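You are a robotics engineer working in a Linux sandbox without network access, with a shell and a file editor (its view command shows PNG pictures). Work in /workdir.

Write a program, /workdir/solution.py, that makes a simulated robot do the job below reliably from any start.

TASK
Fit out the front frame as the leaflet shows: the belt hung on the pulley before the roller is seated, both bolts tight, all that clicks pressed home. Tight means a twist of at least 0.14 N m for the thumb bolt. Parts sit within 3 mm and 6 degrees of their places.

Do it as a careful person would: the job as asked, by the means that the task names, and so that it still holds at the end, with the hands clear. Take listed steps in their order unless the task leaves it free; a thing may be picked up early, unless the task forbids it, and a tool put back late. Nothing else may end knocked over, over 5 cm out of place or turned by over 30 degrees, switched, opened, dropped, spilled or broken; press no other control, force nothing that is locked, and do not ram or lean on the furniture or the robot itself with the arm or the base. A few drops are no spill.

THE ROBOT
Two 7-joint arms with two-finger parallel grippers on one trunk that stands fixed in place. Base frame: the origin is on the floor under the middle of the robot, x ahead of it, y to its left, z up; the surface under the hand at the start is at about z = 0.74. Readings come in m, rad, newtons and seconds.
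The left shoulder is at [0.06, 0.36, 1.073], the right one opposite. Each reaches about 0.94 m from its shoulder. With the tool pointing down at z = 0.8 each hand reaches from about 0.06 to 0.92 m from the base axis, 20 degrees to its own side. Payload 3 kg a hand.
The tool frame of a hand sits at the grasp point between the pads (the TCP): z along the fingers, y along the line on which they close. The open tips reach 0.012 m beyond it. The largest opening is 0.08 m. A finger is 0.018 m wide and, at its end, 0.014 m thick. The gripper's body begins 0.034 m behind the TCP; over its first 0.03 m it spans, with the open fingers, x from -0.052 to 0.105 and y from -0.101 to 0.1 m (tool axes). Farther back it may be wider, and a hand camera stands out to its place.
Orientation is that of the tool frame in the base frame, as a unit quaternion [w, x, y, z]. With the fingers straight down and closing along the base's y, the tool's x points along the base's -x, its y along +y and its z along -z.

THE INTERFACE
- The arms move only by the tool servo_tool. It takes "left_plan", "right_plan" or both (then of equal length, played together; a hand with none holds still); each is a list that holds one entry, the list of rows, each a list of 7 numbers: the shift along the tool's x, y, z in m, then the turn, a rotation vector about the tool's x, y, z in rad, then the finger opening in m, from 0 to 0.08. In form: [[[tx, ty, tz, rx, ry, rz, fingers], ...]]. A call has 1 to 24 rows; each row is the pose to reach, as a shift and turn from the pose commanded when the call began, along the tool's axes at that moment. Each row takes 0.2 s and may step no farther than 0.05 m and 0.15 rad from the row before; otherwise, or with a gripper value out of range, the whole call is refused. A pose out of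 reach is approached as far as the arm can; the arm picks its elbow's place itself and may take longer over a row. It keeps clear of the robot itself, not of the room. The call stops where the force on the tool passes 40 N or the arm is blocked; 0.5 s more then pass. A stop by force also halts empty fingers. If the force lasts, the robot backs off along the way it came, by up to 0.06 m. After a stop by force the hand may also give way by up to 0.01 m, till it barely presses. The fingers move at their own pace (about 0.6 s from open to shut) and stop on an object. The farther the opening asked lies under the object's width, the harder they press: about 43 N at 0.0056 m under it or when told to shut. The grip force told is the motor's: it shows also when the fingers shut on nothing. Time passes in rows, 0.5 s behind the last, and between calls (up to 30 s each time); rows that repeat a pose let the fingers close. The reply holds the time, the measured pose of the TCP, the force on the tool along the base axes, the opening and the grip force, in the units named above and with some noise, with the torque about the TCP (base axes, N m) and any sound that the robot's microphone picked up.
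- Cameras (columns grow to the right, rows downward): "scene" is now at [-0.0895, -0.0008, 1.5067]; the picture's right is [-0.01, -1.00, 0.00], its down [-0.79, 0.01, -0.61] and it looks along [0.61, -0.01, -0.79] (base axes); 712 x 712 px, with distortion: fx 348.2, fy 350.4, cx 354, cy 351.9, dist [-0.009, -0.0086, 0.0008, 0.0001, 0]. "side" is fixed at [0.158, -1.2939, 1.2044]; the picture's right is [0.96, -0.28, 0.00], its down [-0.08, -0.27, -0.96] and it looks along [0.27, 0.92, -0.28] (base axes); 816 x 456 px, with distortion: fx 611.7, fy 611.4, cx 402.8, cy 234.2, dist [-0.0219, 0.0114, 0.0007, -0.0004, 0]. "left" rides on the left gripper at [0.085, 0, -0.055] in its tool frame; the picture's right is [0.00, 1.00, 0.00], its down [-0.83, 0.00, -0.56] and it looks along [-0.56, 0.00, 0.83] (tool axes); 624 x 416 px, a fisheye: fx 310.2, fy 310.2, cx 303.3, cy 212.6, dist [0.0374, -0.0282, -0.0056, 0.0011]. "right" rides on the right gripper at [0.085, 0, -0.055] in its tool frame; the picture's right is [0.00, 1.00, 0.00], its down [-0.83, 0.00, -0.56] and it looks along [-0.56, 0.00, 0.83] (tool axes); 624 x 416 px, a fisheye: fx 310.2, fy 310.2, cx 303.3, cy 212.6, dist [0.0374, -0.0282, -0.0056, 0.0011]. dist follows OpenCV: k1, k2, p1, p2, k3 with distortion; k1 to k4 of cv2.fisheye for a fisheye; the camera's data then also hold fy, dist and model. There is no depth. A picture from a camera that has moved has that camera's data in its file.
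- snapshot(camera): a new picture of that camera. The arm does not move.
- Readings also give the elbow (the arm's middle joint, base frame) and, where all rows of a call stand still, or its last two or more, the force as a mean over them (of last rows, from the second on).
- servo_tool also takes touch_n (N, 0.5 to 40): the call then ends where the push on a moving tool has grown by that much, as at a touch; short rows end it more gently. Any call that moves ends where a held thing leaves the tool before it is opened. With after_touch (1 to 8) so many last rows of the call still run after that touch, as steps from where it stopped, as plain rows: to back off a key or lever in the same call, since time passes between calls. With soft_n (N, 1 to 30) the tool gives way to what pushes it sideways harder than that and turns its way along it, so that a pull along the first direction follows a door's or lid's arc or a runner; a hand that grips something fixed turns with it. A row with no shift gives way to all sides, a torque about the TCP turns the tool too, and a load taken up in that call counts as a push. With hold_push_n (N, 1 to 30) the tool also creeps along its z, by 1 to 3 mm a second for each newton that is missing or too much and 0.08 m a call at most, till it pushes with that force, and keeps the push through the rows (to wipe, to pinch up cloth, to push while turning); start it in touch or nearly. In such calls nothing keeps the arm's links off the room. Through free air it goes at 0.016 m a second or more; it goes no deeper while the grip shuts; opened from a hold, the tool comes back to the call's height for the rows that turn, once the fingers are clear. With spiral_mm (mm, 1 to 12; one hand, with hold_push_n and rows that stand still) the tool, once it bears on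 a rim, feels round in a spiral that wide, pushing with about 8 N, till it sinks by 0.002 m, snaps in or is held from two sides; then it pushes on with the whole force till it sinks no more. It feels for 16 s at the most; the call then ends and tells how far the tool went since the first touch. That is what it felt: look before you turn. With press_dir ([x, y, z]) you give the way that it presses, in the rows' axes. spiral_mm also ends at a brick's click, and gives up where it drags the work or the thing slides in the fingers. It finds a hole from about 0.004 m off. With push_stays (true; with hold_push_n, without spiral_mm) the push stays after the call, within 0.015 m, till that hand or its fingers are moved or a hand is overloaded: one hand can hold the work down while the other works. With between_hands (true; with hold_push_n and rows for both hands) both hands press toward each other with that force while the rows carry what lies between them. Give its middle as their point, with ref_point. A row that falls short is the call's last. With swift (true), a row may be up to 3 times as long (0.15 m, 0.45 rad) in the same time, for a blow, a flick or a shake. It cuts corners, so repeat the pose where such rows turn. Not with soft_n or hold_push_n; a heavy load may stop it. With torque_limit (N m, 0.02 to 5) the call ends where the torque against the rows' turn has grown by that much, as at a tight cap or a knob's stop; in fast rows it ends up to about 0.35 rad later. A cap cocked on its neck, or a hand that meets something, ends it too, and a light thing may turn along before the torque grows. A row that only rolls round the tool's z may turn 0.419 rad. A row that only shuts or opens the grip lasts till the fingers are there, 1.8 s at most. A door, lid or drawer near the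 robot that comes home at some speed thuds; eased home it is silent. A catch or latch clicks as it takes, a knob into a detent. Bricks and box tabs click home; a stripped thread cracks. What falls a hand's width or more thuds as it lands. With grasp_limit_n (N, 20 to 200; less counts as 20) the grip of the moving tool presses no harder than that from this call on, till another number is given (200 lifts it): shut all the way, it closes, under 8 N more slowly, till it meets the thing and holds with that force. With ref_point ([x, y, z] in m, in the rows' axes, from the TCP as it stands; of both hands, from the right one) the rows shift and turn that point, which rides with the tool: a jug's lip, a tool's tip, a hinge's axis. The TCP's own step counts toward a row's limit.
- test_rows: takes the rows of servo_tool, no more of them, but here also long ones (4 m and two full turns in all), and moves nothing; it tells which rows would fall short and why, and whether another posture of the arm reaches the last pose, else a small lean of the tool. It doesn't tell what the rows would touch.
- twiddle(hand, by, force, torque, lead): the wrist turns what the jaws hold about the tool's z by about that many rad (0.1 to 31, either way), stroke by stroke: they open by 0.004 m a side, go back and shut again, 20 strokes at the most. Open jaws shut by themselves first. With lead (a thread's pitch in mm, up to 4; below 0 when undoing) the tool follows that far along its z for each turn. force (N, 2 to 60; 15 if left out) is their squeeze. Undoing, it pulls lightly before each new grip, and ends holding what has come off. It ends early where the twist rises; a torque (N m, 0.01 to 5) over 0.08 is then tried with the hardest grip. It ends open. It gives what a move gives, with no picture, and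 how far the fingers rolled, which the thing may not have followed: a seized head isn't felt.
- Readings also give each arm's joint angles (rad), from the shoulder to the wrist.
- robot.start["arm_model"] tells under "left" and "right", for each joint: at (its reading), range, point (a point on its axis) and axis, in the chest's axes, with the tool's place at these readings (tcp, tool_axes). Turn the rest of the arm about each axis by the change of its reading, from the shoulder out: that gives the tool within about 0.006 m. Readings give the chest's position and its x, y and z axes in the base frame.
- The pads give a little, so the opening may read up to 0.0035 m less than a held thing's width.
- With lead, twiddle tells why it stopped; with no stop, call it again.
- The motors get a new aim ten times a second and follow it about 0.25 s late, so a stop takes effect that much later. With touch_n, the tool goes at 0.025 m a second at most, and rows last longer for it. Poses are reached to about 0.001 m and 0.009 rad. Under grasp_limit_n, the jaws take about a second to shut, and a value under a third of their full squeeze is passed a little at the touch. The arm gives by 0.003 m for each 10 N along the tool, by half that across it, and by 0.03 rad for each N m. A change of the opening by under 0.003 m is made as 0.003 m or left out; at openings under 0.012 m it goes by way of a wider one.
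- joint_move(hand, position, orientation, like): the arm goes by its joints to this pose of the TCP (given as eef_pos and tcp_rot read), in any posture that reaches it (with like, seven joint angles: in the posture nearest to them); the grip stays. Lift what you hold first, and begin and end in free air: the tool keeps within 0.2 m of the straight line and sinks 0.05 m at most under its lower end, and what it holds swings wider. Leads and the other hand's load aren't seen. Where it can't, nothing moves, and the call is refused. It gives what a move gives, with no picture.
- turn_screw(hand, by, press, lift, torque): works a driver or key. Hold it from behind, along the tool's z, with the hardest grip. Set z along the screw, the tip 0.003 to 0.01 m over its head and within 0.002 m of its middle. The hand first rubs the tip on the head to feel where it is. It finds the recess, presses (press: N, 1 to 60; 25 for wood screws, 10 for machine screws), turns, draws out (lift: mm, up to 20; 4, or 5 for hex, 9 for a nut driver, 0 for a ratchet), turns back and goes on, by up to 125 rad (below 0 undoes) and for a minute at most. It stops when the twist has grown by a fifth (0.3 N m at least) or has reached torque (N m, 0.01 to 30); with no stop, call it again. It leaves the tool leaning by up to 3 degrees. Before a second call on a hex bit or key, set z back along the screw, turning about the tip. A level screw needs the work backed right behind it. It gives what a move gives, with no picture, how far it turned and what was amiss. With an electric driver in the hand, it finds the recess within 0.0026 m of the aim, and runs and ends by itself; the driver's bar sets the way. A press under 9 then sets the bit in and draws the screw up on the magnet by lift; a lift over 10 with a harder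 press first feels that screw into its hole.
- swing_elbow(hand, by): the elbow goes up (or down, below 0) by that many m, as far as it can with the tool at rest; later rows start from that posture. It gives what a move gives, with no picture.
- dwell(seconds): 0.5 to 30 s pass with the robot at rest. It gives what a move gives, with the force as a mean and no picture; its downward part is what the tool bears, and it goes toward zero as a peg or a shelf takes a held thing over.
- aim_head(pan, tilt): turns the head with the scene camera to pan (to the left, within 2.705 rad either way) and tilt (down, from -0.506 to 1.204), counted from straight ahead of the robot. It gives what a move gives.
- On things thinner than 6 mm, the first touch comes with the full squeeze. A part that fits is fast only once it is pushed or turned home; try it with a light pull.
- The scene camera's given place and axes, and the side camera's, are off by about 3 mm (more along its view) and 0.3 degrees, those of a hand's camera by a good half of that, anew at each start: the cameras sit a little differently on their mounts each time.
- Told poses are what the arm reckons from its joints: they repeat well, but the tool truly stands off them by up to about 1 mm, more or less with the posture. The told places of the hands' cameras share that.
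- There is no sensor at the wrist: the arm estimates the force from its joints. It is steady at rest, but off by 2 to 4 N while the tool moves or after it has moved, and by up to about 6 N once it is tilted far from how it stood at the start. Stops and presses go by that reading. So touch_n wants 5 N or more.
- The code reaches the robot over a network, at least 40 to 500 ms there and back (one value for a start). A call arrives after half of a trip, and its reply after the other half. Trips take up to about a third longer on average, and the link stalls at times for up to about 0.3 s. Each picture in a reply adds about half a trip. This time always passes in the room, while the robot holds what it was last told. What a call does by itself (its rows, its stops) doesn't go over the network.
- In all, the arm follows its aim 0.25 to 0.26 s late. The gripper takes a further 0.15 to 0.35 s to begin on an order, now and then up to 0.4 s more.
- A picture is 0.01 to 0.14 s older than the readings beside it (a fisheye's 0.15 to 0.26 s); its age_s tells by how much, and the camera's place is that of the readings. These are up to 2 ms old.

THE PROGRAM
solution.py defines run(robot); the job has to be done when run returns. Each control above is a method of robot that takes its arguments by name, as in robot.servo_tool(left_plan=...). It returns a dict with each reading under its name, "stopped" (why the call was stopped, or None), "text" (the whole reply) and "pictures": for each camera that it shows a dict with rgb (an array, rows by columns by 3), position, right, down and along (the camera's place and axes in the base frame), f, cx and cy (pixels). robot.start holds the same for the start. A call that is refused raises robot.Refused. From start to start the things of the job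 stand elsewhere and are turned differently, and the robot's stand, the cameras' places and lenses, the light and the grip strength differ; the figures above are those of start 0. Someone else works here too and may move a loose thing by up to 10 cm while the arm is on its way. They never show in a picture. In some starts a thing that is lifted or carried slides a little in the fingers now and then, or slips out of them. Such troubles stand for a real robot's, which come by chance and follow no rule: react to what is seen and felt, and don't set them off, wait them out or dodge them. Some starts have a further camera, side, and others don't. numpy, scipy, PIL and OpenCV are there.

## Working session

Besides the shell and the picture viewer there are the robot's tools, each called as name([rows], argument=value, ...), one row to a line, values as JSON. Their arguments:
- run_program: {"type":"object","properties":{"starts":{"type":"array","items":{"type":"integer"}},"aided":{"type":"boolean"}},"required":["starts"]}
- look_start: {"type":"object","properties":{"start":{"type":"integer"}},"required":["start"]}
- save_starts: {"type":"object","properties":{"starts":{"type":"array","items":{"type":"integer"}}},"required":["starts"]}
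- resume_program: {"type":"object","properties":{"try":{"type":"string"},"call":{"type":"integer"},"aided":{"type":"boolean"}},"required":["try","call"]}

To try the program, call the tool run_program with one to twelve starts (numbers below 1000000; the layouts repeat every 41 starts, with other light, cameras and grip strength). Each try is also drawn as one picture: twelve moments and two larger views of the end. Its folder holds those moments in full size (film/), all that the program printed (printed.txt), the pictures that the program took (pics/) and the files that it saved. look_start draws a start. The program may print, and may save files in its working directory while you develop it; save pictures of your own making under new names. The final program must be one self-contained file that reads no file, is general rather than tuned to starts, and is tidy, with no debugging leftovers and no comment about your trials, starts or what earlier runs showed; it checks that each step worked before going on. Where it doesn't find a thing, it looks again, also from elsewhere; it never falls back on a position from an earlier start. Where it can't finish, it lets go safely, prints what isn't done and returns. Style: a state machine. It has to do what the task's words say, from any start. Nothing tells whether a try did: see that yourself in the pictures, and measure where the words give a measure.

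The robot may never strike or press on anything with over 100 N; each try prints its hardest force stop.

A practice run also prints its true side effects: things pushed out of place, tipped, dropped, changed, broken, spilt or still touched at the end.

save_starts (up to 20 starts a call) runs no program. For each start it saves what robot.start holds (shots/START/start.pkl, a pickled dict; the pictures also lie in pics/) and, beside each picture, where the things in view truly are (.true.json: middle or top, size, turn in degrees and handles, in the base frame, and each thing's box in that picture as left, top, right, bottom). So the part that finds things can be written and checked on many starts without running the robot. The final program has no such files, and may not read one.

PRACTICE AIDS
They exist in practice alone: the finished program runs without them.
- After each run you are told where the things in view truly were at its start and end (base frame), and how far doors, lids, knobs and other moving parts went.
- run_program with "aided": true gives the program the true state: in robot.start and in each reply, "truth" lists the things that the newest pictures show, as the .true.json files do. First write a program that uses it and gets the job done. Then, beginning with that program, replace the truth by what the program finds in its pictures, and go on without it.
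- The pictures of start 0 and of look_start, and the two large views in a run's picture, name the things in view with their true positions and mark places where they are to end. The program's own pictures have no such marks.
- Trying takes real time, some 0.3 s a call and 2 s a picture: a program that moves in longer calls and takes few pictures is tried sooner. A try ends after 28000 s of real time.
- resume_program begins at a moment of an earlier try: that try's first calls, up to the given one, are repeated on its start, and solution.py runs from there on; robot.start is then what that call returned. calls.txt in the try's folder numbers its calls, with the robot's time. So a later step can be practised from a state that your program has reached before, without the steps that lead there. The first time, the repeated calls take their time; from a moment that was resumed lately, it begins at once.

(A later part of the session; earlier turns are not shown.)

```bash
cd /workdir/dev; cat src/30_vision.py src/35_find.py
```

```text
# ------------------------------------------------------------------ pictures

class View:
    """A picture with its lens, and the pose of its camera."""

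    def __init__(self, picture):
        self.rgb = np.asarray(picture["rgb"], np.float32)
        self.fisheye = picture.get("model") == "fisheye"
        self.focal = np.array([picture["f"], picture.get("fy", picture["f"])])
        self.middle = np.array([picture["cx"], picture["cy"]])
        self.dist = np.array(picture.get("dist", np.zeros(5)), float)
        axes = np.array([picture["right"], picture["down"], picture["along"]]).T
        self.pose = self.told = pose(picture["position"], Rotation.from_matrix(axes).as_rotvec())
        self.usable = np.pad(np.ones(np.subtract(self.rgb.shape[:2], 10), np.float32), 5)
        if self.fisheye:
            u, v = np.moveaxis((np.dstack(np.indices(self.usable.shape)[::-1]) - self.middle) / self.focal, 2, 0)
            self.usable[(np.hypot(u, v) > 1) | (v > 0.56 - 0.2 * u * u)] = 0     # the lens's rim and the hand's body
        self.shades = self.rgb / np.median(self.rgb, (0, 1))
        self.painted, self.frame_score = {}, 0

    @property
    def eye(self):
        return self.pose[:3, 3]

    def pixel_size(self, point):
        return np.linalg.norm(point - self.eye, axis=-1) / self.focal[0]

    def project(self, points):
        x, y, z = np.moveaxis(apply(inverse(self.pose), points), -1, 0)
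        k = self.dist
        if self.fisheye:
            r = np.sqrt(x * x + y * y) + 1e-12
            angle = np.minimum(np.arctan2(r, z), 1.4)
            a = angle * angle
            scale = angle / r * (1 + a * (k[0] + a * (k[1] + a * (k[2] + a * k[3]))))
            u, v = x * scale, y * scale
        else:
            z = np.maximum(z, 0.5 * np.sqrt(x * x + y * y) + 1e-12)
            x, y = x / z, y / z
            a = x * x + y * y
            scale = 1 + a * (k[0] + a * (k[1] + a * k[4]))
            u = x * scale + 2 * k[2] * x * y + k[3] * (a + 2 * x * x)
            v = y * scale + 2 * k[3] * x * y + k[2] * (a + 2 * y * y)
        return np.stack([u, v], -1) * self.focal + self.middle

    def across(self, points, tangents):
        """Where edge points fall in the picture, and the direction across the edge there."""
        pixels = self.project(points)
        return pixels, unit(self.project(points + 1e-4 * tangents) - pixels)[..., ::-1] * (1, -1)

    @staticmethod
    def sample(image, pixels):
        flat = pixels.reshape(-1, 2).astype(np.float32)
        rows = np.pad(flat, ((0, 256 - len(flat) % 256), (0, 0))).reshape(-1, 256, 2)
        values = cv2.remap(image, rows, None, cv2.INTER_LINEAR).reshape((-1,) + image.shape[2:])
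        return values[:len(flat)].reshape(pixels.shape[:-1] + image.shape[2:])

    def shows(self, points, bodies):
        seen = self.sample(self.usable, self.project(points)) > 0.5
        seen[seen] = ~hidden(self.eye, points[seen], bodies)
        return seen

    def blind(self, solids, place):
        """Leave out what these solids cover."""
        for solid in solids:
            hull = cv2.convexHull(self.project(apply(place, solid.skin(10 * MM))).astype(np.int32))
            cv2.fillConvexPoly(self.usable, hull, 0)
            cv2.polylines(self.usable, [hull], True, 0, 9)

    def balance(self, table_points):
        """Express colours in shares of the table's, whose brightness changes slowly across the picture."""
        smooth = cv2.GaussianBlur(self.rgb, (0, 0), 0.8)
        pixels = self.project(table_points).astype(int)
        colours = smooth[pixels[:, 1], pixels[:, 0]] if len(pixels) > 20 else smooth[self.usable > 0]
        shades = smooth / np.median(colours, 0)
        found = shades[pixels[:, 1], pixels[:, 0]]
        plain = (np.ptp(found, axis=1) < 0.12) & (np.abs(found.mean(1) - 1) < 0.4)
        sums = np.zeros((smooth.shape[0] // 4 + 1, smooth.shape[1] // 4 + 1, 2), np.float32)
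        np.add.at(sums, tuple(pixels[plain].T[::-1] // 4), np.c_[found[plain].mean(1), np.ones(plain.sum())])
        sums = cv2.GaussianBlur(sums, (0, 0), 7) + 1e-3
        self.shades = shades / cv2.resize(sums[..., 0] / sums[..., 1], smooth.shape[1::-1])[..., None]

    def paint(self, paint):
        """How much each pixel looks like this paint, from 0 to 1."""
        if paint is RIBBED and paint not in self.painted:
            grey = np.log(self.shades.mean(2) + 0.1)
            ripple = np.minimum(np.abs(grey - cv2.GaussianBlur(grey, (0, 0), 2.5)) / 0.06, 1)
            self.painted[paint] = cv2.morphologyEx(cv2.GaussianBlur(ripple, (0, 0), 2), cv2.MORPH_OPEN, np.ones((19, 19)))
        elif paint not in self.painted:
            colour = np.array(paint.colour, np.float32)
            light = np.clip(self.shades @ colour / (colour @ colour), paint.darkest, paint.brightest)
            miss = ((self.shades - light[..., None] * colour) ** 2) @ np.ones(3, np.float32)
            self.painted[paint] = np.exp(-0.5 * miss / (0.07 + 0.25 * colour.std() * light) ** 2)
        return self.painted[paint]

    @cached_property
    def grain(self):
        """At each pixel the doubled direction across the edge there, the longer the clearer the edge is."""
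        smooth = cv2.GaussianBlur(np.sqrt(self.rgb + 20), (0, 0), 1.0)
        du, dv = cv2.Sobel(smooth, -1, 1, 0), cv2.Sobel(smooth, -1, 0, 1)
        uu, vv, uv = [a @ np.ones(3, np.float32) for a in (du * du, dv * dv, du * dv)]
        noise = 12 * np.percentile((uu + vv)[self.usable > 0], 25) + 0.3
        return (np.dstack([uu - vv, 2 * uv]) / (uu + vv + noise)[..., None]).astype(np.float32)

    def edge_offsets(self, pixels, normals, reach):
        """How far across each expected edge the picture shows one, and how clearly."""
        steps = ticks(reach + 1.5, 0.5)
        spots = (pixels[:, None, None] + steps[:, None, None] * normals[:, None, None]
                 + ticks(2, 1)[:, None] * (normals[:, ::-1] * (1, -1))[:, None, None])
        profile = self.sample(self.rgb, spots).mean(2)
        slope = np.linalg.norm(profile[:, 4:] - profile[:, :-4], axis=2)
        before, here, after, steps = slope[:, :-2], slope[:, 1:-1], slope[:, 2:], steps[3:-3]
        peaks = np.sqrt(np.maximum(here - 4, 0)) * (here >= before) * (here > after)
        best = np.arange(len(pixels)), (peaks * np.exp(-0.5 * (steps / (0.6 * reach)) ** 2)).argmax(1)
        bend = np.minimum(before[best] - 2 * here[best] + after[best], -1e-6)
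        offsets = steps[best[1]] + np.clip(0.25 * (before[best] - after[best]) / bend, -0.5, 0.5)
        return offsets, (peaks[best] > 2) * np.minimum(here[best] / 25, 1)


class Sight:
    """What a view should show of a body: its lines, its painted inside and a rim around it, in its own axes."""

    def __init__(self, view, body, others, paint=None):
        self.view, self.paint, shape = view, paint, body.shape
        pixel = view.pixel_size(body.centre)
        eye = apply(body.back, view.eye)
        spacing = 2 ** round(np.log2(max(2.5 * pixel, shape.radius / 60) / MM)) * MM
        points, tangents = shape.outline(eye, spacing)
        plain = np.abs((unit(points - eye) * tangents).sum(1)) < 0.93
        seen = plain & view.shows(apply(body.pose, points), others)
        self.points, self.tangents = points[seen], tangents[seen]
        self.share = seen.sum() / max(plain.sum(), 1)
        self.weight = self.share ** 2 / pixel * MM if seen.sum() > 5 else 0
        self.inside = self.around = np.zeros((0, 3))
        if paint and self.weight:
            self.spread(body, others, eye, pixel)

    def spread(self, body, others, eye, pixel):
        painted = body.shape.painted
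        steps = np.linspace(-1, 1, 44) * (painted.radius + 4 * pixel + 2 * MM)
        plane = apply(pose(painted.centre, swing(Z, unit(eye - painted.centre))), grid(steps, steps, 0))
        rays = unit(plane - eye)
        depth = painted.hit(eye, rays, -0.5 * MM)
        inside = (eye + rays * np.minimum(depth, 9)[:, None])[depth < 9]
        if self.paint.on_top:
            inside = inside[apply(body.pose, inside)[:, 2] > body.top - 2.5 * MM]
        for mark in (s for s in body.shape.solids if s.flat):
            inside = inside[mark.distance(inside) > 1.5 * MM]
        near, far = (np.isfinite(body.shape.hit(eye, rays, k * (pixel + 0.5 * MM))) for k in (1, 2.5))
        kept = [p[self.view.shows(apply(body.pose, p), others)] for p in (inside, plane[far & ~near])]
        self.inside, self.around = (p[::len(p) // 70 + 1] for p in kept)

    def scores(self, poses):
        """How well the picture agrees with the body at each of some poses that are turned much alike:
        up to 1 for its lines and up to 1 more for its paint."""
        view, every = self.view, len(self.points) // 400 + 1
        points, middle = self.points[::every], poses[len(poses) // 2]
        u, v = view.across(apply(middle, points), self.tangents[::every] @ middle[:3, :3].T)[1].T
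        grain = view.sample(view.grain, view.project(apply_each(poses, points)))
        total = (grain[..., 0] @ (u * u - v * v) + grain[..., 1] @ (2 * u * v)) / len(points)
        for spots, worth in (self.inside, 1), (self.around, -0.5):
            if len(spots):
                total += worth * view.sample(view.paint(self.paint), view.project(apply_each(poses, spots))).mean(1)
        return total if len(self.inside) else 2.5 * total


def sights_of(body, views, others, paint=None):
    """The best few sights of a body."""
    def promise(view):
        return view.shows(points, []).mean() / view.pixel_size(body.centre)

    sights, points = [], apply(body.pose, body.shape.skin[::len(body.shape.skin) // 60 + 1])
    for view in sorted(views, key=promise, reverse=True):
        if sum(s.share for s in sights) < 2.5 and promise(view):
            sights.append(Sight(view, body, others, paint))
    return [s for s in sights if s.weight]


def agreement(sights, poses):
    if not sights:
        return np.zeros(len(poses))
    return np.average([s.scores(poses) for s in sights], 0, [s.weight for s in sights])


def best_shift(sights, place, shifts):
    """The shift of a body that the pictures agree with most: that pose and its score."""
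    poses = np.tile(place, (len(shifts), 1, 1))
    poses[:, :3, 3] += shifts
    scores = agreement(sights, poses)
    return poses[scores.argmax()], scores.max()


def spread_of(shift_mm, turn_deg):
    """The covariance of a pose from the standard deviations of its shifts and turns."""
    return np.diag(np.r_[np.broadcast_to(shift_mm, 3) * MM, np.broadcast_to(turn_deg, 3) * DEG] ** 2)


def fit(sights, place, expected, spread, axes, reaches=(4, 3, 2.5, 2, 2)):
    """Pull the lines of a body, beginning at a place, onto the edges in the pictures. How far it may be from
    its expected pose is given as a covariance in some axes. Returns its pose and the covariance that is left."""
    stiffness, own = np.linalg.inv(spread), inverse(axes) @ expected
    first = inverse(axes) @ place @ inverse(own)
    step = np.r_[first[:3, 3], rotvec(first)]
    for reach in reaches:
        normal, pull = stiffness.copy(), -stiffness @ step
        for sight in sights:
            view, points = sight.view, apply(place, sight.points)
            pixels, normals = view.across(points, sight.tangents @ place[:3, :3].T)
            offsets, weights = view.edge_offsets(pixels, normals, reach)
            weights = weights / (1 + (4 * offsets / reach) ** 2) / (1 + len(points) / 200)
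            slopes = np.stack([((view.project(points + 1e-5 * axis) - pixels) * normals).sum(1) / 1e-5
                               for axis in axes[:3, :3].T], 1)
            slopes = np.c_[slopes, np.cross(apply(inverse(axes), points), slopes)]
            normal += slopes.T @ (slopes * weights[:, None])
            pull += slopes.T @ (weights * offsets)
        step += np.linalg.solve(normal, pull)
        place = axes @ pose(step[:3], step[3:]) @ own
    return place, np.linalg.inv(normal)


class Camera:
    """Learns from the frame's edges in each picture where the bench stands and how the camera sits."""

    PLAY = spread_of(0.4, 0.08)     # what is left unexplained from one posture to the next
    BENCH_SPREAD = spread_of((7, 7, 1), (0.08, 0.08, 0.8))

    def __init__(self, bench, mount_spread):
        self.bench, self.mount = bench, np.eye(4)
        self.spread = np.block([[self.BENCH_SPREAD, np.zeros((6, 6))], [np.zeros((6, 6)), mount_spread]])

    def register(self, view, others):
        """Give the view its pose in the bench axes. Returns the pose of the robot's base in them."""
        view.pose = inverse(self.bench) @ view.told @ self.mount
        lever = adjoint(view.pose)
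        effect = np.hstack([np.eye(6), -lever])
        before = effect @ self.spread @ effect.T + lever @ self.PLAY @ lever.T
        sights = sights_of(Body(FRAME, ORIGIN), [view], others)
        doubt = np.sqrt(before[0, 0] + before[1, 1])
        steps, results = ticks(2.5 * doubt, 0.25 * MM + doubt / 7), []
        for height in ticks(1.2 * np.sqrt(before[2, 2]), 2.5 * MM):
            place = pose(height * Z)
            for _ in range(2):
                place, _ = best_shift(sights, place, grid(steps, steps, 0))
                place, after = fit(sights, place, ORIGIN, before, ORIGIN, (6, 4, 3, 2.5, 2, 2))
            results.append((agreement(sights, [place])[0], place, after))
        view.frame_score, place, after = max(results, key=lambda result: result[0])
        gain = self.spread @ effect.T @ np.linalg.inv(before)
        change = gain @ np.r_[place[:3, 3], rotvec(place)]
        self.spread -= gain @ (before - after) @ gain.T
        self.bench, self.mount = self.bench @ pose(change[:3], change[3:6]), self.mount @ pose(change[6:9], change[9:])
        view.pose = inverse(place) @ view.pose
        view.dbg = (doubt, place, view.frame_score, sum(len(s.points) for s in sights))  #DBG
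        return view.pose @ inverse(view.told @ self.mount)


# ------------------------------------------------------------------ finding things

SIGHT_RANGE = 0.4       # from how far a hand's camera still tells the parts apart
CELL = 6 * MM
NO_MATCH, WEAK_MATCH, FAIR_MATCH, CLEAR_MATCH = 0.5, 0.8, 1.1, 1.3


def floor_height(points):
    """The height of what a loose part would lie on: the frame's tray or the table."""
    return (np.abs(points - TRAY.centre)[..., :2] < TRAY.half[:2]).all(-1) * (TRAY.centre + TRAY.half)[2]


def floor_grid(cell):
    """Points on the floor of the work area, in rows along x and columns along y."""
    xs, ys = np.arange(-0.27 + cell / 2, 0.36, cell), np.arange(-0.468 + cell / 2, 0.468, cell)
    points = grid(xs, ys, 0).reshape(len(xs), len(ys), 3)
    return points + floor_height(points)[..., None] * Z


FLOOR = floor_grid(CELL)


def find_frame(view):
    """The pose of the bench axes in the base axes, roughly: a dark U with a light table in and around it."""
    dark = np.concatenate([grid(ticks(30, 15) + 35, ticks(180, 30), 35), grid(100, ticks(210, 30), 70),
                           grid(ticks(100, 20), (-210, 210), 65)]) * MM
    light = np.concatenate([grid((-70, -40, -10), ticks(170, 34), 0), grid(ticks(120, 30) + 40, (-275, 275), 0),
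                            grid(150, ticks(200, 40), 60)]) * MM
    navy = cv2.GaussianBlur(view.paint(NAVY), (0, 0), 2)
    poses = [pose((x, y, TABLE_HEIGHT), yaw * Z)
             for x, y, yaw in grid(0.62 + ticks(0.27, 0.015), ticks(0.3, 0.015), ticks(20, 5) * DEG)]
    contrast = [view.sample(navy, view.project(apply_each(poses, points))).mean(1) for points in (dark, light)]
    return nudge(FRAME, poses[np.argmax(contrast[0] - contrast[1])], [view], [], 36 * MM, 7 * DEG)


def find_leaflet(view):
    """The pose of the leaflet, roughly: a sheet that leans back, with print inside a blank margin."""
    ink = np.minimum(cv2.morphologyEx(view.rgb.mean(2), cv2.MORPH_BLACKHAT, np.ones((7, 7))) / 30, 1)
    ink = cv2.GaussianBlur(ink, (0, 0), 2.5)
    inside = grid(0, ticks(190, 38), 170 + ticks(100, 25)) * MM
    outside = np.concatenate([grid(0, (-235, 235), 170 + ticks(100, 20)), grid(0, ticks(200, 25), 325)]) * MM
    poses = [pose((x, y, 0), yaw * Z) @ LEAFLET_LEAN
             for x, y, yaw in grid(0.2 + ticks(0.1, 0.0125), ticks(0.25, 0.0125), ticks(25, 5) * DEG)]
    contrast = [view.sample(ink, view.project(apply_each(poses, points))).mean(1) for points in (inside, outside)]
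    return poses[np.argmax(contrast[0] - contrast[1])]


def nudge(shape, place, views, others, reach, turn):
    """The pose near this one, by a level shift and a turn about the vertical, that suits the views best."""
    sights, steps = sights_of(Body(shape, place), views, others), ticks(reach, 3 * MM)
    return max((best_shift(sights, turned(place, yaw * Z, place[:3, 3]), grid(steps, steps, 0))
                for yaw in ticks(turn, 1 * DEG)), key=itemgetter(1))[0]


def likely_places(kind, lying, views, others):
    """Points of the floor where the views show a patch of a kind's paint in about its size, the likeliest first."""
    painted = Body(kind.shape.painted, lying)
    floor, lift, sums = floor_grid(CELL / 2), painted.top * (1 if kind.paint.on_top else 0.5) * Z, 0
    for view in views:
        seen = view.shows(FLOOR + lift, others) / (view.pixel_size(FLOOR) / MM) ** 2
        seen = cv2.resize(seen, floor.shape[1::-1])
        sums += np.dstack([seen * view.sample(view.paint(kind.paint), view.project(floor + lift)), seen])
    steps = ticks(painted.shape.radius + 15 * MM, CELL / 2)
    cells = grid(steps, steps, 0)
    ring = np.round(np.linalg.norm(cells, axis=1) / (1.5 * MM)).astype(int)

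    def mean_over(area):
        kernel = (np.bincount(ring, area) / np.maximum(np.bincount(ring), 1))[ring] / area.sum()
        total = cv2.filter2D(sums, -1, kernel.reshape(len(steps), -1), borderType=cv2.BORDER_CONSTANT)
        return total[..., 0] / (total[..., 1] + 0.05)

    inner, near, far = (np.isfinite(painted.hit(9 * Z, unit(cells - 9 * Z), grow * MM)) for grow in (0.5, 5, 14))
    response = mean_over(inner) - mean_over(far & ~near)
    peaks = (response == cv2.dilate(response, np.ones((7, 7)))) & (response > 0.12)
    places = floor[peaks][np.argsort(-response[peaks])]
    likely_places.dbg = np.sort(response[peaks])[::-1]  #DBG
    return [p for p in places[:12] if gaps((p + painted.centre)[None], others, 5 * MM)[0] > 3 * MM]


@dataclass
class Match:
    """A pose for a part, how well the views agree with it, and how much of the part the best one shows."""
    pose: np.ndarray
    score: float
    share: float

    @property
    def absent(self):
        return self.share > 0.3 and self.score < NO_MATCH + 0.1


def judged(sights, place):
    return Match(place, agreement(sights, [place])[0], max((s.share for s in sights), default=0))


def settle(kind, guess, views, others, reach, yaws=(0,)):
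    """Match a resting part near a guess: shifted by up to reach, and turned by about one of the yaws."""
    def sights_at(T):
        return sights_of(Body(kind.shape, T), views, others, kind.paint)

    def spun(T, angles):
        return [turned(T, yaw * Z, apply(T, kind.shape.centre)) for yaw in ((0,) if kind.spins(T) else angles)]

    steps = ticks(reach, 1.5 * MM)
    place, _ = max((best_shift(sights_at(T), T, grid(steps, steps, 0)) for T in spun(guess, yaws)), key=itemgetter(1))
    sights, steps = sights_at(place), ticks(min(reach, kind.shape.radius / 8), 1 * MM)
    fine = ticks(min(9 * DEG, 10 * MM / kind.shape.radius), 1.7 * MM / kind.shape.radius)
    place, _ = max((best_shift(sights, T, grid(steps, steps, 0)) for T in spun(place, fine)), key=itemgetter(1))
    sights, spread = sights_at(place), spread_of((2, 2, 0.2), (0.1, 0.1, 0.01 if kind.spins(place) else 4))
    return judged(sights, fit(sights, place, place, spread, pose(apply(place, kind.shape.centre)))[0])


def locate(kind, guess, views, others, reach):
    """Match a part close to a guess. The roller, which its cradle and its seat keep in line, is told by its end."""
    if kind is not ROLLER:
        return settle(kind, guess, views, others, reach)
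    match = settle(ROLLER_END, guess, views, [*others, Body(ROLLER.shape.painted, guess)], 2 * reach)
    shift = apply(match.pose - guess, ROLLER_END.shape.centre)
    return Match(shifted(guess, shift * Y), match.score, match.share)


def candidates(kind, views, others):
    """Matches of a kind of part wherever it may be, the likelier places first."""
    if kind.paint and not kind.stands:
        for place in likely_places(kind, ORIGIN, views, others)[:5]:
            match = settle(kind, pose(place), views, others, 5 * MM + kind.shape.radius / 6, np.arange(0, 180, 15) * DEG)
            if TABLE.distance(match.pose[None, :3, 3] * (1, 1, 0) - 20 * MM * Z)[0] < -6 * MM:
                yield match


def locate_held(kind, expected, tool, view, others):
    """Match a part between the fingers, where it may have slid or tipped since it was taken."""
    def tipped_by(angle):
        def sights_at(T):
            return sights_of(Body(kind.shape, T), [view], others, paint)

        start = turned(expected, angle * tool[:3, 1], pads[:3, 3])
        place, _ = best_shift(sights_at(start), start, shifts)
        for _ in range(2):
            place, _ = fit(sights_at(place), place, start, spread_of((2.5, 0.7, 3), (0.4, 1.5, 0.7)), pads)
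        return judged(sights_at(place), place)

    pads, paint = tool @ pose(3 * MM * Z), None if kind.paint in (CREAM, RIBBED) else kind.paint
    shifts = grid(ticks(7 * MM, 1 * MM), ticks(0.7 * MM, 0.7 * MM), ticks(11 * MM, 1 * MM)) @ tool[:3, :3].T
    straight, tipped = tipped_by(0), max(map(tipped_by, ticks(25, 5) * DEG), key=attrgetter("score"))
    note("held", *[x for m in (straight, tipped) for x in (m.score, m.share, p6(inverse(pads) @ m.pose @ inverse(expected) @ pads))])  #DBG
    return tipped if tipped.score > straight.score + 0.3 else straight
```

```bash
cd /workdir/dev; cat src/40_hand.py src/45_bench.py
```

```text
# ------------------------------------------------------------------ arms

DOWN = pose(turn=np.pi * Y)
FULL_OPENING = 80 * MM
FAST, CARRY, SLOW, CREEP = 45 * MM, 30 * MM, 10 * MM, 2 * MM    # the longest row of a move
TOUCH, FIRM_PUSH, HARD_PUSH = 8, 27, 35    # N


class Hindered(Exception):
    """Something did not go as it was meant to."""


def tool_pose(place, yaw=0.0, lean=0.0):
    """The tool pointing down, then leaning so that the fingers point ahead, then turned by yaw."""
    return pose(place, yaw * Z) @ pose(turn=-lean * Y) @ DOWN


class Hand:
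    """One arm with its gripper and its camera. Poses are in the bench axes unless they are called told."""

    def __init__(self, robot, side, readings, bench):
        self.robot, self.side, self.readings = robot, side, readings
        self.name = "left" if side == LEFT else "right"
        self.told_shoulder = np.add(readings["chest position"], readings["arm_model"][self.name]["point"][0])
        self.told_aim, self.arrivals, self.opening = self.told, 1, FULL_OPENING
        self.failed_at, self.clicked = [], False
        self.field = View(readings["pictures"][self.name])
        self.field.blind(gripper(80)[0].solids, self.told)
        self.lens = inverse(self.told) @ self.field.told
        self.expect(bench)

    def expect(self, bench):
        """Start from a rough pose of the bench, which the hand's own pictures then refine."""
        self.base, self.camera = inverse(bench), Camera(bench, spread_of((1.5, 1.5, 3), 0.2))

    @property
    def told(self):
        w, x, y, z = self.readings[self.name + "_tcp_rot"]
        return pose(self.readings[self.name + "_eef_pos"], Rotation.from_quat([x, y, z, w]).as_rotvec())

    @property
    def pose(self):
        return self.base @ self.told

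    @property
    def aim(self):
        """The pose last commanded, from which the next rows count."""
        return self.base @ self.told_aim

    @property
    def shoulder(self):
        return apply(self.base, self.told_shoulder)

    @property
    def width(self):
        return self.readings[self.name + "_width"]

    @property
    def rest(self):
        """Where the hand waits, high up on its own side."""
        return tool_pose(self.shoulder + (0.44, 0.28 * self.side, 0.02))

    def posture(self, T):
        """A pose as the arm sees it: bearing, distance and height from the shoulder, then the tool's swing
        off plumb and its yaw, both counted from that bearing."""
        x, y, z = T[:3, 3] - self.shoulder
        bearing = np.arctan2(y, x)
        facing = pose(turn=-bearing * Z) @ T
        tilt = swing(-Z, facing[:3, 2])
        level = pose(turn=-tilt) @ facing @ DOWN
        middle = -45 * DEG * self.side
        yaw = (np.arctan2(level[1, 0], level[0, 0]) - middle + np.pi) % (2 * np.pi) - np.pi + middle
        return np.r_[bearing, np.hypot(x, y), z, tilt, yaw]

    def between(self, A, B, shares):
        """Poses on the way from A to B, curving round the shoulder and turning as the wrist allows."""
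        start, end = self.posture(A), self.posture(B)
        return [pose(self.shoulder, p[0] * Z) @ pose((p[1], 0, p[2]), p[3:6]) @ pose(turn=p[6] * Z) @ DOWN
                for p in start + np.outer(shares, end - start)]

    def strain(self, T):
        """How near a pose takes the arm to the ends of its stretch and of its wrist's turn: 1 at an end."""
        flange = apply(T, -0.207 * Z) - self.shoulder
        wrist = flange - 0.088 * unit(flange - (flange @ T[:3, 2]) * T[:3, 2])
        bearing, *_, yaw = self.posture(T)
        turn = yaw + bearing - np.arctan2(flange[1], flange[0]) + 45 * DEG * self.side
        return max(abs(np.linalg.norm(wrist) - 0.465) / 0.24, abs(turn) / (150 * DEG))

    def plan(self, poses, openings=None):
        steps = zip(inverse(self.aim) @ np.array(poses), openings or itertools.repeat(self.opening))
        return {self.name + "_plan": [[np.r_[step[:3, 3], rotvec(step), opening].tolist() for step, opening in steps]]}

    def reaches(self, targets):
        """Whether the arm can pass through all these poses in turn."""
        poses = []
        for A, B in zip([self.aim, *targets], targets):
            count = 1 + int(np.linalg.norm(self.posture(A) - self.posture(B)) / 1.3)
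            poses += self.between(A, B, np.arange(1, count + 1) / count)
        try:
            return "short" not in self.robot.test_rows(**self.plan(poses))["text"]
        except self.robot.Refused:
            return False

    def call(self, control, **arguments):
        reply = getattr(self.robot, control)(**arguments)
        self.readings.update(reply)
        self.clicked |= any(line.startswith("heard") and ("snap" in line or "click" in line) for line in reply["text"].splitlines())
        return reply

    def glide(self, A, B, pace):
        """Row poses from A to B that set off and arrive gently."""
        marks = self.between(A, B, np.linspace(0, 1, 9))
        rows = 8 * max(max(distance_between(a, b) / pace, angle_between(a, b) / 0.135) for a, b in zip(marks, marks[1:]))
        steps = np.convolve(np.ones(1 + int(rows)), np.ones(3 if pace > SLOW and rows > 1 else 2))
        return self.between(A, B, np.cumsum(steps) / steps.sum())

    def forget_aim(self):
        """After the arm has moved by itself, only its reading tells what is commanded."""
        self.told_aim, self.arrivals = self.told, 0

    def follow(self, poses, **options):
        """Play row poses until they end or the robot stops them. Returns why it stopped, if it did."""
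        for first in range(0, len(poses), 22):
            rows = poses[first:first + 22]
            reply = self.call("servo_tool", **self.plan(rows + 2 * rows[-1:]), **options)
            start, self.told_aim = self.told_aim, inverse(self.base) @ rows[-1]
            if "on the row's line" in reply["text"]:
                way, gone = (T[:3, 3] - start[:3, 3] for T in (self.told_aim, self.told))
                self.told_aim = blend(start, self.told_aim, gone @ way / max(way @ way, 1e-9))
            elif "measured one" in reply["text"]:
                self.forget_aim()
            elif "out of reach" in reply["text"]:
                self.forget_aim()
                return "the arm fell short"
            if reply["stopped"]:
                return reply["stopped"]
        return None

    def through(self, targets, pace):
        return [T for A, B in zip((self.aim, *targets), targets) for T in self.glide(A, B, pace)]

    def move(self, *targets, pace=FAST):
        """Go through free air. Each arrival also refines what is known of the commanded pose."""
        stopped = self.follow(self.through(targets, pace))
        if stopped or distance_between(self.aim, self.pose) > 8 * MM or angle_between(self.aim, self.pose) > 3 * DEG:
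            self.forget_aim()
            raise Hindered(stopped or "the arm did not arrive")
        self.arrivals += 1
        self.told_aim = blend(self.told_aim, self.told, max(1 / self.arrivals, 0.2))

    def feel(self, *targets, newtons=TOUCH, pace=CREEP):
        """Go through the targets until the push has grown by so much. Returns whether it has."""
        stopped = self.follow(self.through(targets, pace), touch_n=newtons)
        if stopped and "the force on the tool" not in stopped:
            raise Hindered(stopped)
        return bool(stopped)

    def feel_round(self):
        """Bear down lightly and circle until what is held sinks in. Returns whether it has."""
        reply = self.call("servo_tool", **self.plan([self.aim] * 8), hold_push_n=12, spiral_mm=4, press_dir=(-self.aim[2, :3]).tolist())
        self.forget_aim()
        return bool(reply["stopped"])

    def push_down(self, newtons):
        self.feel(shifted(self.aim, -19 * MM * Z), newtons=newtons, pace=1 * MM)

    def stroke(self, middle, sweep, torque):
        """Roll back with open fingers, shut them, roll forward through a middle pose and open them again.
        Returns whether the torque stopped it."""
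        start, end = (middle @ pose(turn=angle * Z) for angle in (-sweep / 2, sweep / 2))
        if distance_between(self.aim, end) + angle_between(self.aim, end) > 1e-4:
            self.set_fingers(self.opening)
            self.follow(self.through([end], SLOW))
        rolls = [self.aim @ pose(turn=-angle * Z) for angle in np.linspace(0, sweep, 5)]
        rows = self.plan([*rolls[1:], *rolls[::-1], rolls[0], rolls[0]], 4 * [self.opening] + 6 * [0] + [self.opening])
        stopped = self.call("servo_tool", **rows, torque_limit=torque)["stopped"]
        if stopped:
            self.forget_aim()
        return bool(stopped) and angle_between(self.pose, start) > 2 * DEG

    def set_fingers(self, opening):
        self.opening = np.clip(opening, 0, FULL_OPENING)
        self.follow([self.aim] * 3)

    def look(self, others):
        """A picture whose place is taken from the frame's edges in it."""
        view = View(self.call("snapshot", camera=self.name)["pictures"][self.name])
        view.blind(gripper(round(self.width / MM))[0].solids, view.told @ inverse(self.lens @ self.camera.mount))
        self.base = self.camera.register(view, others)
        return view


# ------------------------------------------------------------------ what is known of the bench

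@dataclass(eq=False)
class Piece:
    """One part. It has no pose while it is in a hand or not found."""
    kind: Kind
    pose: np.ndarray = None
    fitted: bool = False
    lost_at: np.ndarray = None
    sought: bool = False

    def lose(self, near):
        self.pose, self.lost_at, self.sought = None, near[:3, 3], False


class Bench:
    """The things on the table, and ways for a hand among them."""

    def __init__(self):
        self.fixtures = [Body(shape, ORIGIN) for shape in (FRAME, STANDS, NEXT_JOB, TABLE)]
        self.pieces = [Piece(kind) for kind, _ in STEPS]

    def bodies(self, but=None):
        return self.fixtures + [Body(p.kind.shape, p.pose) for p in self.pieces if p.pose is not None and p is not but]

    def look(self, hand, held=()):
        bodies = [*self.bodies(), *held]
        view = hand.look(bodies[1:])
        table = FLOOR[::2, ::2].reshape(-1, 3) * (1, 1, 0) + 2 * MM * Z
        view.balance(table[view.shows(table, bodies)])
        return view

    @property
    def missing(self):
        return [piece for piece in self.pieces if piece.pose is None and not piece.fitted]

    def first(self, kind):
        return next(piece for piece in self.pieces if piece.kind is kind)

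    def lift(self, piece):
        piece.lose(piece.pose)
        if piece.kind is ROLLER and self.first(BELT).fitted:
            self.first(BELT).pose = None

    def lay(self, piece, place):
        piece.pose = place
        if piece.kind is ROLLER and self.first(BELT).fitted:
            self.first(BELT).pose = hanging_belt(place)

    def discover(self, views, least):
        """Give the missing pieces the best matches that the views hold for them."""
        for piece in self.missing:
            for stand in (stand for stand in piece.kind.stands if fits(piece.kind, stand, self.bodies())):
                match = locate(piece.kind, stand, views, self.bodies(), 3 * MM)
                note("  stand", piece.kind.name, p6(match.pose), match.score, match.share)  #DBG
                if piece.pose is None and match.score > least - 0.35 and match.share > 0.25:
                    piece.pose = match.pose
        while self.missing:
            wanted, matches = Counter(piece.kind for piece in self.missing), []
            for kind, count in wanted.items():
                for match in candidates(kind, views, self.bodies()):
                    matches.append((match, kind))
                    count -= match.score > CLEAR_MATCH
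                    if not count:
                        break
            for match, kind in sorted(matches, key=lambda found: -found[0].score):
                piece = next((piece for piece in self.missing if piece.kind is kind), None)
                note("  match", kind.name, p6(match.pose), match.score, match.share, piece is not None) if match.score > 0.6 else 0  #DBG
                if piece and match.score > least and match.share > 0.25 and fits(kind, match.pose, self.bodies()):
                    piece.pose = match.pose
            if len(self.missing) == wanted.total():
                break

    def review(self, view, but=None):
        """Forget the places of loose pieces that are no longer there."""
        for piece in (p for p in self.pieces if p.pose is not None and not p.fitted and p is not but):
            if np.linalg.norm(piece.pose[:3, 3] - view.eye) < SIGHT_RANGE:
                sights = sights_of(Body(piece.kind.shape, piece.pose), [view], self.bodies(piece), piece.kind.paint)
                steps = ticks(3 * MM, 1 * MM)
                match = judged(sights, best_shift(sights, piece.pose, grid(steps, steps, 0))[0])
                note("  review", piece.kind.name, p6(piece.pose), match.score, match.share) if match.share > 0.6 and match.score < 0.9 else 0  #DBG
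                if match.share > 0.6 and match.score < NO_MATCH:
                    piece.lose(piece.pose)


def fits(kind, place, bodies):
    """Whether a part could be at this pose without reaching into something else."""
    core = 0.7 * kind.shape.painted.skin + 0.3 * kind.shape.painted.centre
    return gaps(apply(place, core), bodies, 1 * MM).min() > -1 * MM


def room(poses, opening, bodies, load=()):
    """The least gap that the hand and what it holds keep from the bodies at these poses. That of the hand's
    body counts a third."""
    fingers, rest = gripper(round(opening / MM))
    near = gaps(apply_each(poses, np.vstack([fingers.skin, *load])), bodies, 12 * MM)
    return min(near.min(), gaps(apply_each(poses, rest.skin), bodies, 36 * MM).min() / 3)


def route(hand, start, end, bodies, load=()):
    """Poses that lead from start straight up, across as low as is safe, and straight down to end."""
    count = 2 + int(distance_between(start, end) / (20 * MM) + angle_between(start, end) / (12 * DEG))
    for level in min(start[2, 3], end[2, 3]) + np.arange(0, 0.36, 0.02):
        A, B = (shifted(T, max(level - T[2, 3], 0) * Z) for T in (start, end))
        if all(room([T], hand.opening, bodies, load) > 10 * MM for T in hand.between(A, B, np.linspace(0, 1, count))):
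            return [A, B, end]
    raise Hindered("no free way for the hand")


def lookouts(hands, spots, worth, bodies):
    """Hands and tool poses to look from, with the worth of the spots that each would show, the best first."""
    options = []
    for eye in grid(np.arange(-0.33, 0.3, 0.1), ticks(0.45, 0.1125), 0.25):
        open_to = np.linalg.norm(spots - eye, axis=1) < SIGHT_RANGE
        open_to[open_to] = ~hidden(eye, spots[open_to], bodies)
        for hand, yaw, lean in itertools.product(hands, np.arange(0, 360, 45) * DEG, (0, -25 * DEG)):
            tool = tool_pose(eye, yaw, lean) @ pose(-hand.lens[:3, 3])
            if open_to.any() and eye[1] * hand.side > -0.15 and hand.strain(tool) < 0.92:
                hand.field.pose = tool @ hand.lens
                gain = worth[open_to] @ hand.field.shows(spots[open_to], [])
                effort = np.linalg.norm(hand.posture(tool) - hand.posture(hand.aim))
                options.append((gain / (1 + 0.1 * effort), hand, tool))
    return sorted(options, key=lambda option: -option[0])
```

```bash
cd /workdir/dev; cat src/50_plan.py
```

```text
# ------------------------------------------------------------------ choosing grasps

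HOVER, LIFT = 70 * MM, 25 * MM
OVER_ROLLER_END = tool_pose((0, -170 * MM, HOVER), 90 * DEG)
LEANS = np.array([0, -10, 10, -20, 20, -30, 28, -40, 35, -48, 42]) * DEG
SLIDES = np.array([0, -2, 2, -4, 4, -6, 6]) * 12.5 * MM


@dataclass
class Access:
    """How a hand gets to a pose from above: the poses on the way back up, and how far the fingers are open."""
    cost: float = np.inf
    way: list = None
    opening: float = 0


@dataclass
class Transfer:
    """How a hand takes a piece and where it leaves it. The hold is the tool's pose in the piece's axes."""
    cost: float = np.inf
    hand: Hand = None
    piece: Piece = None
    hold: np.ndarray = None
    width: float = 0
    pick: Access = None
    goal: np.ndarray = None
    put: Access = None
    aside: bool = False


@cache
def holds(kind):
    """The ways to hold a kind of part, as cost, hold and width, the handiest first."""
    found = []
    for (rank, grip), lean, back, high in itertools.product(enumerate(kind.grips), LEANS, (0, 5 * MM), (0, 1)):
        spare = grip.band[1] - grip.band[0] - 8 - 5 * abs(np.sin(lean))
        if (back and not lean) or (high and spare < 4) or ((lean or high) and kind in (ROLLER, BOLT)):
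            continue
        height = (grip.band[0] + high * spare + 9 * (np.cos(lean) + abs(np.sin(lean)))) * MM
        hold = tool_pose((-np.sign(lean) * back, 0, height), 0, lean) @ pose(-3 * MM * Z)
        found.append((2 * rank + abs(lean) / (14 * DEG) + 400 * back + 4 * high,
                      pose(grip.balance * MM * Y, (grip.turn or 0) * DEG * Z) @ hold, grip.width * MM))
    return sorted(found, key=itemgetter(0))


def effort(hand, tool):
    """The cost of a pose for the arm alone."""
    strain = max(hand.strain(tool), hand.strain(shifted(tool, max(0.13 - tool[2, 3], 0) * Z)))
    turn = abs(hand.posture(tool)[-1] - hand.posture(hand.aim)[-1])
    failures = sum(distance_between(tool, T) < 40 * MM and angle_between(tool, T) < 16 * DEG for T in hand.failed_at)
    return np.inf if strain > 1 else 10 * max(strain - 0.8, 0) + 0.3 * turn + 4 * failures


def way_up(hand, tool, opening, bodies, target=None, slides=(0,)):
    """The access to one pose. To get out from under something, the hand may first slide level."""
    best = Access()
    if room([tool], opening, bodies) < 1.2 * MM:
        return best
    ahead = unit(tool[:3, 0] * (1, 1, 0))
    for slide in slides:
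        cost = 2 + abs(slide) / (25 * MM) if slide else 0
        if cost >= best.cost:
            break
        level = [2 * MM * Z + ahead * s for s in np.linspace(0, slide, 1 + round(abs(slide) / (12.5 * MM))) if slide]
        shifts = level + [ahead * slide + height * MM * Z for height in (6, 14, 24, 36, 50, 70, 95, 130)]
        gap = room([shifted(tool, shift) for shift in shifts], opening, bodies)
        above = shifted(tool, ahead * slide + HOVER * Z)
        if target:
            points = apply(target.pose, target.shape.skin[::3])
            points = points[points[:, 2] > target.top - 8 * MM]
            gap = min(gap, gaps(points + np.array(shifts)[:, None], bodies, 5 * MM).min() + 2 * MM)
            cost += 4 * hidden(apply(above, hand.lens[:3, 3]), points, bodies).mean() ** 2
        cost += max(6 - gap / MM, 0)
        if gap > 1.5 * MM and cost < best.cost:
            best = Access(cost, [tool, *[shifted(tool, shift) for shift in level[::2]], above], opening)
    return best


def best_access(hand, tools, openings, bodies, target=None, limit=np.inf):
    """The cheapest access to any of some poses, with the first of the openings that there is room for."""
    best = Access()
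    options = [(effort(hand, tool) + 2 * rank, tool, opening) for tool in tools for rank, opening in enumerate(openings)]
    for cost, tool, opening in sorted(options, key=itemgetter(0)):
        if cost >= min(best.cost, limit):
            break
        access = way_up(hand, tool, opening, bodies, target, SLIDES if target else (0,))
        access.cost += cost
        best = min(best, access, key=attrgetter("cost"))
    return best


def put_access(hand, kind, hold, width, goal, bodies, limit=np.inf):
    return best_access(hand, [goal @ turn @ hold for turn in kind.turns], [width + 7 * MM, width + 4 * MM], bodies, limit=limit)


def plan_transfer(hands, piece, goal, bodies):
    """The cheapest way to bring a piece to a goal in one go."""
    best, kind = Transfer(), piece.kind
    for (cost, hold, width), hand in itertools.product(holds(kind), hands):
        pick = best_access(hand, [piece.pose @ turn @ hold for turn in kind.turns], [width + 12 * MM, width + 6 * MM],
                           bodies, Body(kind.shape, piece.pose), best.cost - cost)
        if cost + pick.cost < best.cost:
            put = put_access(hand, kind, hold, width, goal, bodies, best.cost - cost - pick.cost)
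            if cost + pick.cost + put.cost < best.cost:
                best = Transfer(cost + pick.cost + put.cost, hand, piece, hold, width, pick, put.way[0] @ inverse(hold), put)
    return best


def plan_belt(hands, piece, roller, bodies):
    """A way to take the belt by its wall, slanting, so that a quarter turn stands it up in front of the pulley."""
    hold = tool_pose((48.2 * MM, 0, 14.5 * MM), 90 * DEG, -45 * DEG) @ pose(-3 * MM * Z)
    goal, best = roller @ BELT_ON_PULLEY, Transfer()
    for hand in (hand for hand in hands if hand.strain(goal @ hold) < 1):
        pick = best_access(hand, [piece.pose @ turn @ hold for turn in BELT.turns], [20 * MM], bodies, Body(BELT.shape, piece.pose))
        best = min(best, Transfer(pick.cost, hand, piece, hold, 3 * MM, pick, goal, Access(opening=9 * MM)), key=attrgetter("cost"))
    return best


def on_table(points, margin):
    return TABLE.distance(points * (1, 1, 0) + TABLE.centre * Z) < -margin


def headroom(spots, bodies, most):
    """How far places on the floor are from what is tall enough to be in the way of a hand's body."""
    return gaps(spots + 70 * MM * Z, [body for body in bodies if body.top > 45 * MM], most)


def free_spots(body, bodies):
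    """Places on the table with room for a part and for a hand around it, the better and nearer ones first."""
    spots = FLOOR[::4, ::4].reshape(-1, 3)
    spots = spots[(spots[:, 2] == 0) & on_table(spots, body.shape.radius + 15 * MM)]
    spots = spots[gaps(spots + 10 * MM * Z, [b for b in bodies if b.shape is not TABLE], 0.2) > body.shape.radius + 25 * MM]
    return spots[np.argsort(0.3 * np.linalg.norm(spots - body.centre, axis=1) - headroom(spots, bodies, 0.12))]


@cache
def pushers():
    """Ways to push along x with a finger that just clears the floor at the origin: cost, tool pose and opening."""
    found = []
    for yaw, lean, roll, finger in grid(np.arange(0, 360, 22.5) * DEG, np.array([0, 18, -25, -47]) * DEG,
                                        ticks(16, 16) * DEG, (0, LEFT, RIGHT)):
        tool, opening = tool_pose((0, 0, 0), yaw, lean) @ pose(turn=roll * X), abs(finger) * FULL_OPENING
        skin = gripper(round(opening / MM))[0].skin
        tip = apply(tool, skin[skin[:, 1] * finger >= 0])
        lowest = tip[:, 2].min()
        if lowest < apply(tool, skin)[:, 2].min() + 1 * MM:
            tip = tip[tip[:, 2] < lowest + 15 * MM]
            cost = abs(lean) / (40 * DEG) + abs(roll) / (12 * DEG) + 2 * np.sin(2 * yaw) ** 2 + abs(finger) / 2
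            found.append((cost, shifted(tool, (-tip[:, 0].max(), -tip[:, 1].mean(), 3.5 * MM - lowest)), opening))
    return sorted(found, key=itemgetter(0))


def plan_push(hands, piece, bodies):
    """A way to push a piece that is hard to get at along the floor, to where there is more room round it."""
    body, best = Body(piece.kind.shape, piece.pose), Transfer()
    skin, lengths = apply(piece.pose, body.shape.skin), np.arange(1, 9) * 12 * MM
    foot, things = np.r_[body.centre[:2], skin[:, 2].min()], [*bodies, body]
    for heading in np.arange(0, 360, 22.5) * DEG:
        axes = pose(foot, heading * Z)
        shifts = np.outer(lengths, axes[:3, 0])
        costs = (75 * MM - headroom(foot + shifts, bodies, 75 * MM)) / (6 * MM) + lengths / (40 * MM)
        free = gaps(skin[skin[:, 2] > foot[2] + 2 * MM] + shifts[:, None], bodies, 1 * MM).min(1) > -1 * MM
        shifts = shifts[np.minimum.accumulate(free & on_table(foot + shifts, body.shape.radius + 8 * MM))]
        costs = costs[:len(shifts)]
        behind = axes @ pose((apply(inverse(axes), skin)[:, 0].min() - 4 * MM) * X)
        for cost, tool, opening in pushers() if len(shifts) > 1 else ():
            if cost + costs[1:].min() >= best.cost:
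                break
            tool = behind @ tool
            hand = min(hands, key=lambda hand: effort(hand, tool))
            cost += effort(hand, tool)
            if cost + costs[1:].min() < best.cost and room([tool], opening, things) > 2 * MM:
                ends = list(itertools.takewhile(lambda end: room([end], opening, bodies) > 2 * MM,
                                                (shifted(tool, shift) for shift in shifts)))
                if len(ends) > 1 and cost + costs[1:len(ends)].min() < best.cost:
                    last, access = 1 + costs[1:len(ends)].argmin(), way_up(hand, tool, opening, things, slides=SLIDES)
                    access.way = access.way and [ends[last], *access.way]
                    push = Transfer(cost + costs[last] + access.cost, hand, piece, pick=access, goal=shifted(piece.pose, shifts[last]))
                    best = min(best, push, key=attrgetter("cost"))
    return best


def loose_grasps(kind, body):
    """Grasps that need not meet a part's faces squarely, as cost, tool pose with the part midway between the
    fingers, width, and how far to the side the hand comes down, so that closing draws the part over."""
    skin, found = apply(body.pose, body.shape.skin), []
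    floor = skin[:, 2].min()
    for yaw, lean, roll, back, high in grid(np.arange(0, 360, 15) * DEG, np.array([0, 20, -25, -48]) * DEG,
                                            ticks(14, 14) * DEG, np.array([0, 7, 14]) * MM, (0, 1)):
        tool = tool_pose(body.centre, yaw, lean) @ pose(turn=roll * X) @ pose(-3 * MM * Z)
        tips = apply(tool, grid((-9, 9), (-35, 35), 12) * MM)[:, 2].min()
        level = max(floor + 3 * MM, body.top - (9 + 20 * abs(roll)) * MM) if high else floor + 3 * MM
        tool = shifted(tool, (level - tips) * Z + back * (np.sign(lean) or 1) * unit(tool[:3, 0] * (1, 1, 0)))
        x, y, z = apply(inverse(tool), skin).T
        caught = y[(np.abs(x) < 7.5 * MM) & (np.abs(z - 3 * MM) < 7.5 * MM)]
        if len(caught) and np.ptp(caught) > 0.7 * np.ptp(y):
            width, tool = np.ptp(caught), tool @ pose((caught.max() + caught.min()) / 2 * Y)
            askew = 0 if kind.spins(body.pose) else np.arccos(np.abs(tool[:3, 1] @ body.pose[:3, :3]).max())
            cost = abs(lean) / (30 * DEG) + abs(roll) / (7 * DEG) + askew / (8 * DEG) + 200 * back
            spare = (FULL_OPENING - width) / 2 - 4 * MM
            found += [(cost + 60 * abs(side), tool, width, side) for side in (0, spare, -spare) if spare > 0]
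    return sorted(found, key=itemgetter(0))


def plan_aside(hands, piece, bodies):
    """A way to bring a piece that is hard to get at to where it stands free."""
    body = Body(piece.kind.shape, piece.pose)
    spots = free_spots(body, bodies)[:60:4]
    for cost, tool, width, side in loose_grasps(piece.kind, body):
        opening = min(width + 2 * abs(side) + 14 * MM, FULL_OPENING)
        hand = min(hands, key=lambda hand: effort(hand, tool))
        if effort(hand, tool) == np.inf or room([tool @ pose(side * Y)], opening, [*bodies, body]) < 2 * MM:
            continue
        pick, hold = way_up(hand, tool @ pose(side * Y), opening, bodies, body, SLIDES), body.back @ tool
        for spot in spots if pick.way else ():
            put = put_access(hand, piece.kind, hold, width, pose(spot), bodies)
            if put.way:
                return Transfer(cost + pick.cost, hand, piece, hold, width, pick, put.way[0] @ inverse(hold), put, True)
    return Transfer()


def press_access(hand, point, bodies):
    """The cheapest access that sets the tips of the shut fingers on a point."""
    for lean in LEANS:
        tools = [tool_pose(point, yaw, lean) @ at_mm(-9 * np.sign(lean), 0, -12) for yaw in np.arange(0, 360, 15) * DEG]
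        access = best_access(hand, tools, [0], bodies)
        if access.way:
            return access
    raise Hindered("no room to press it home")
```

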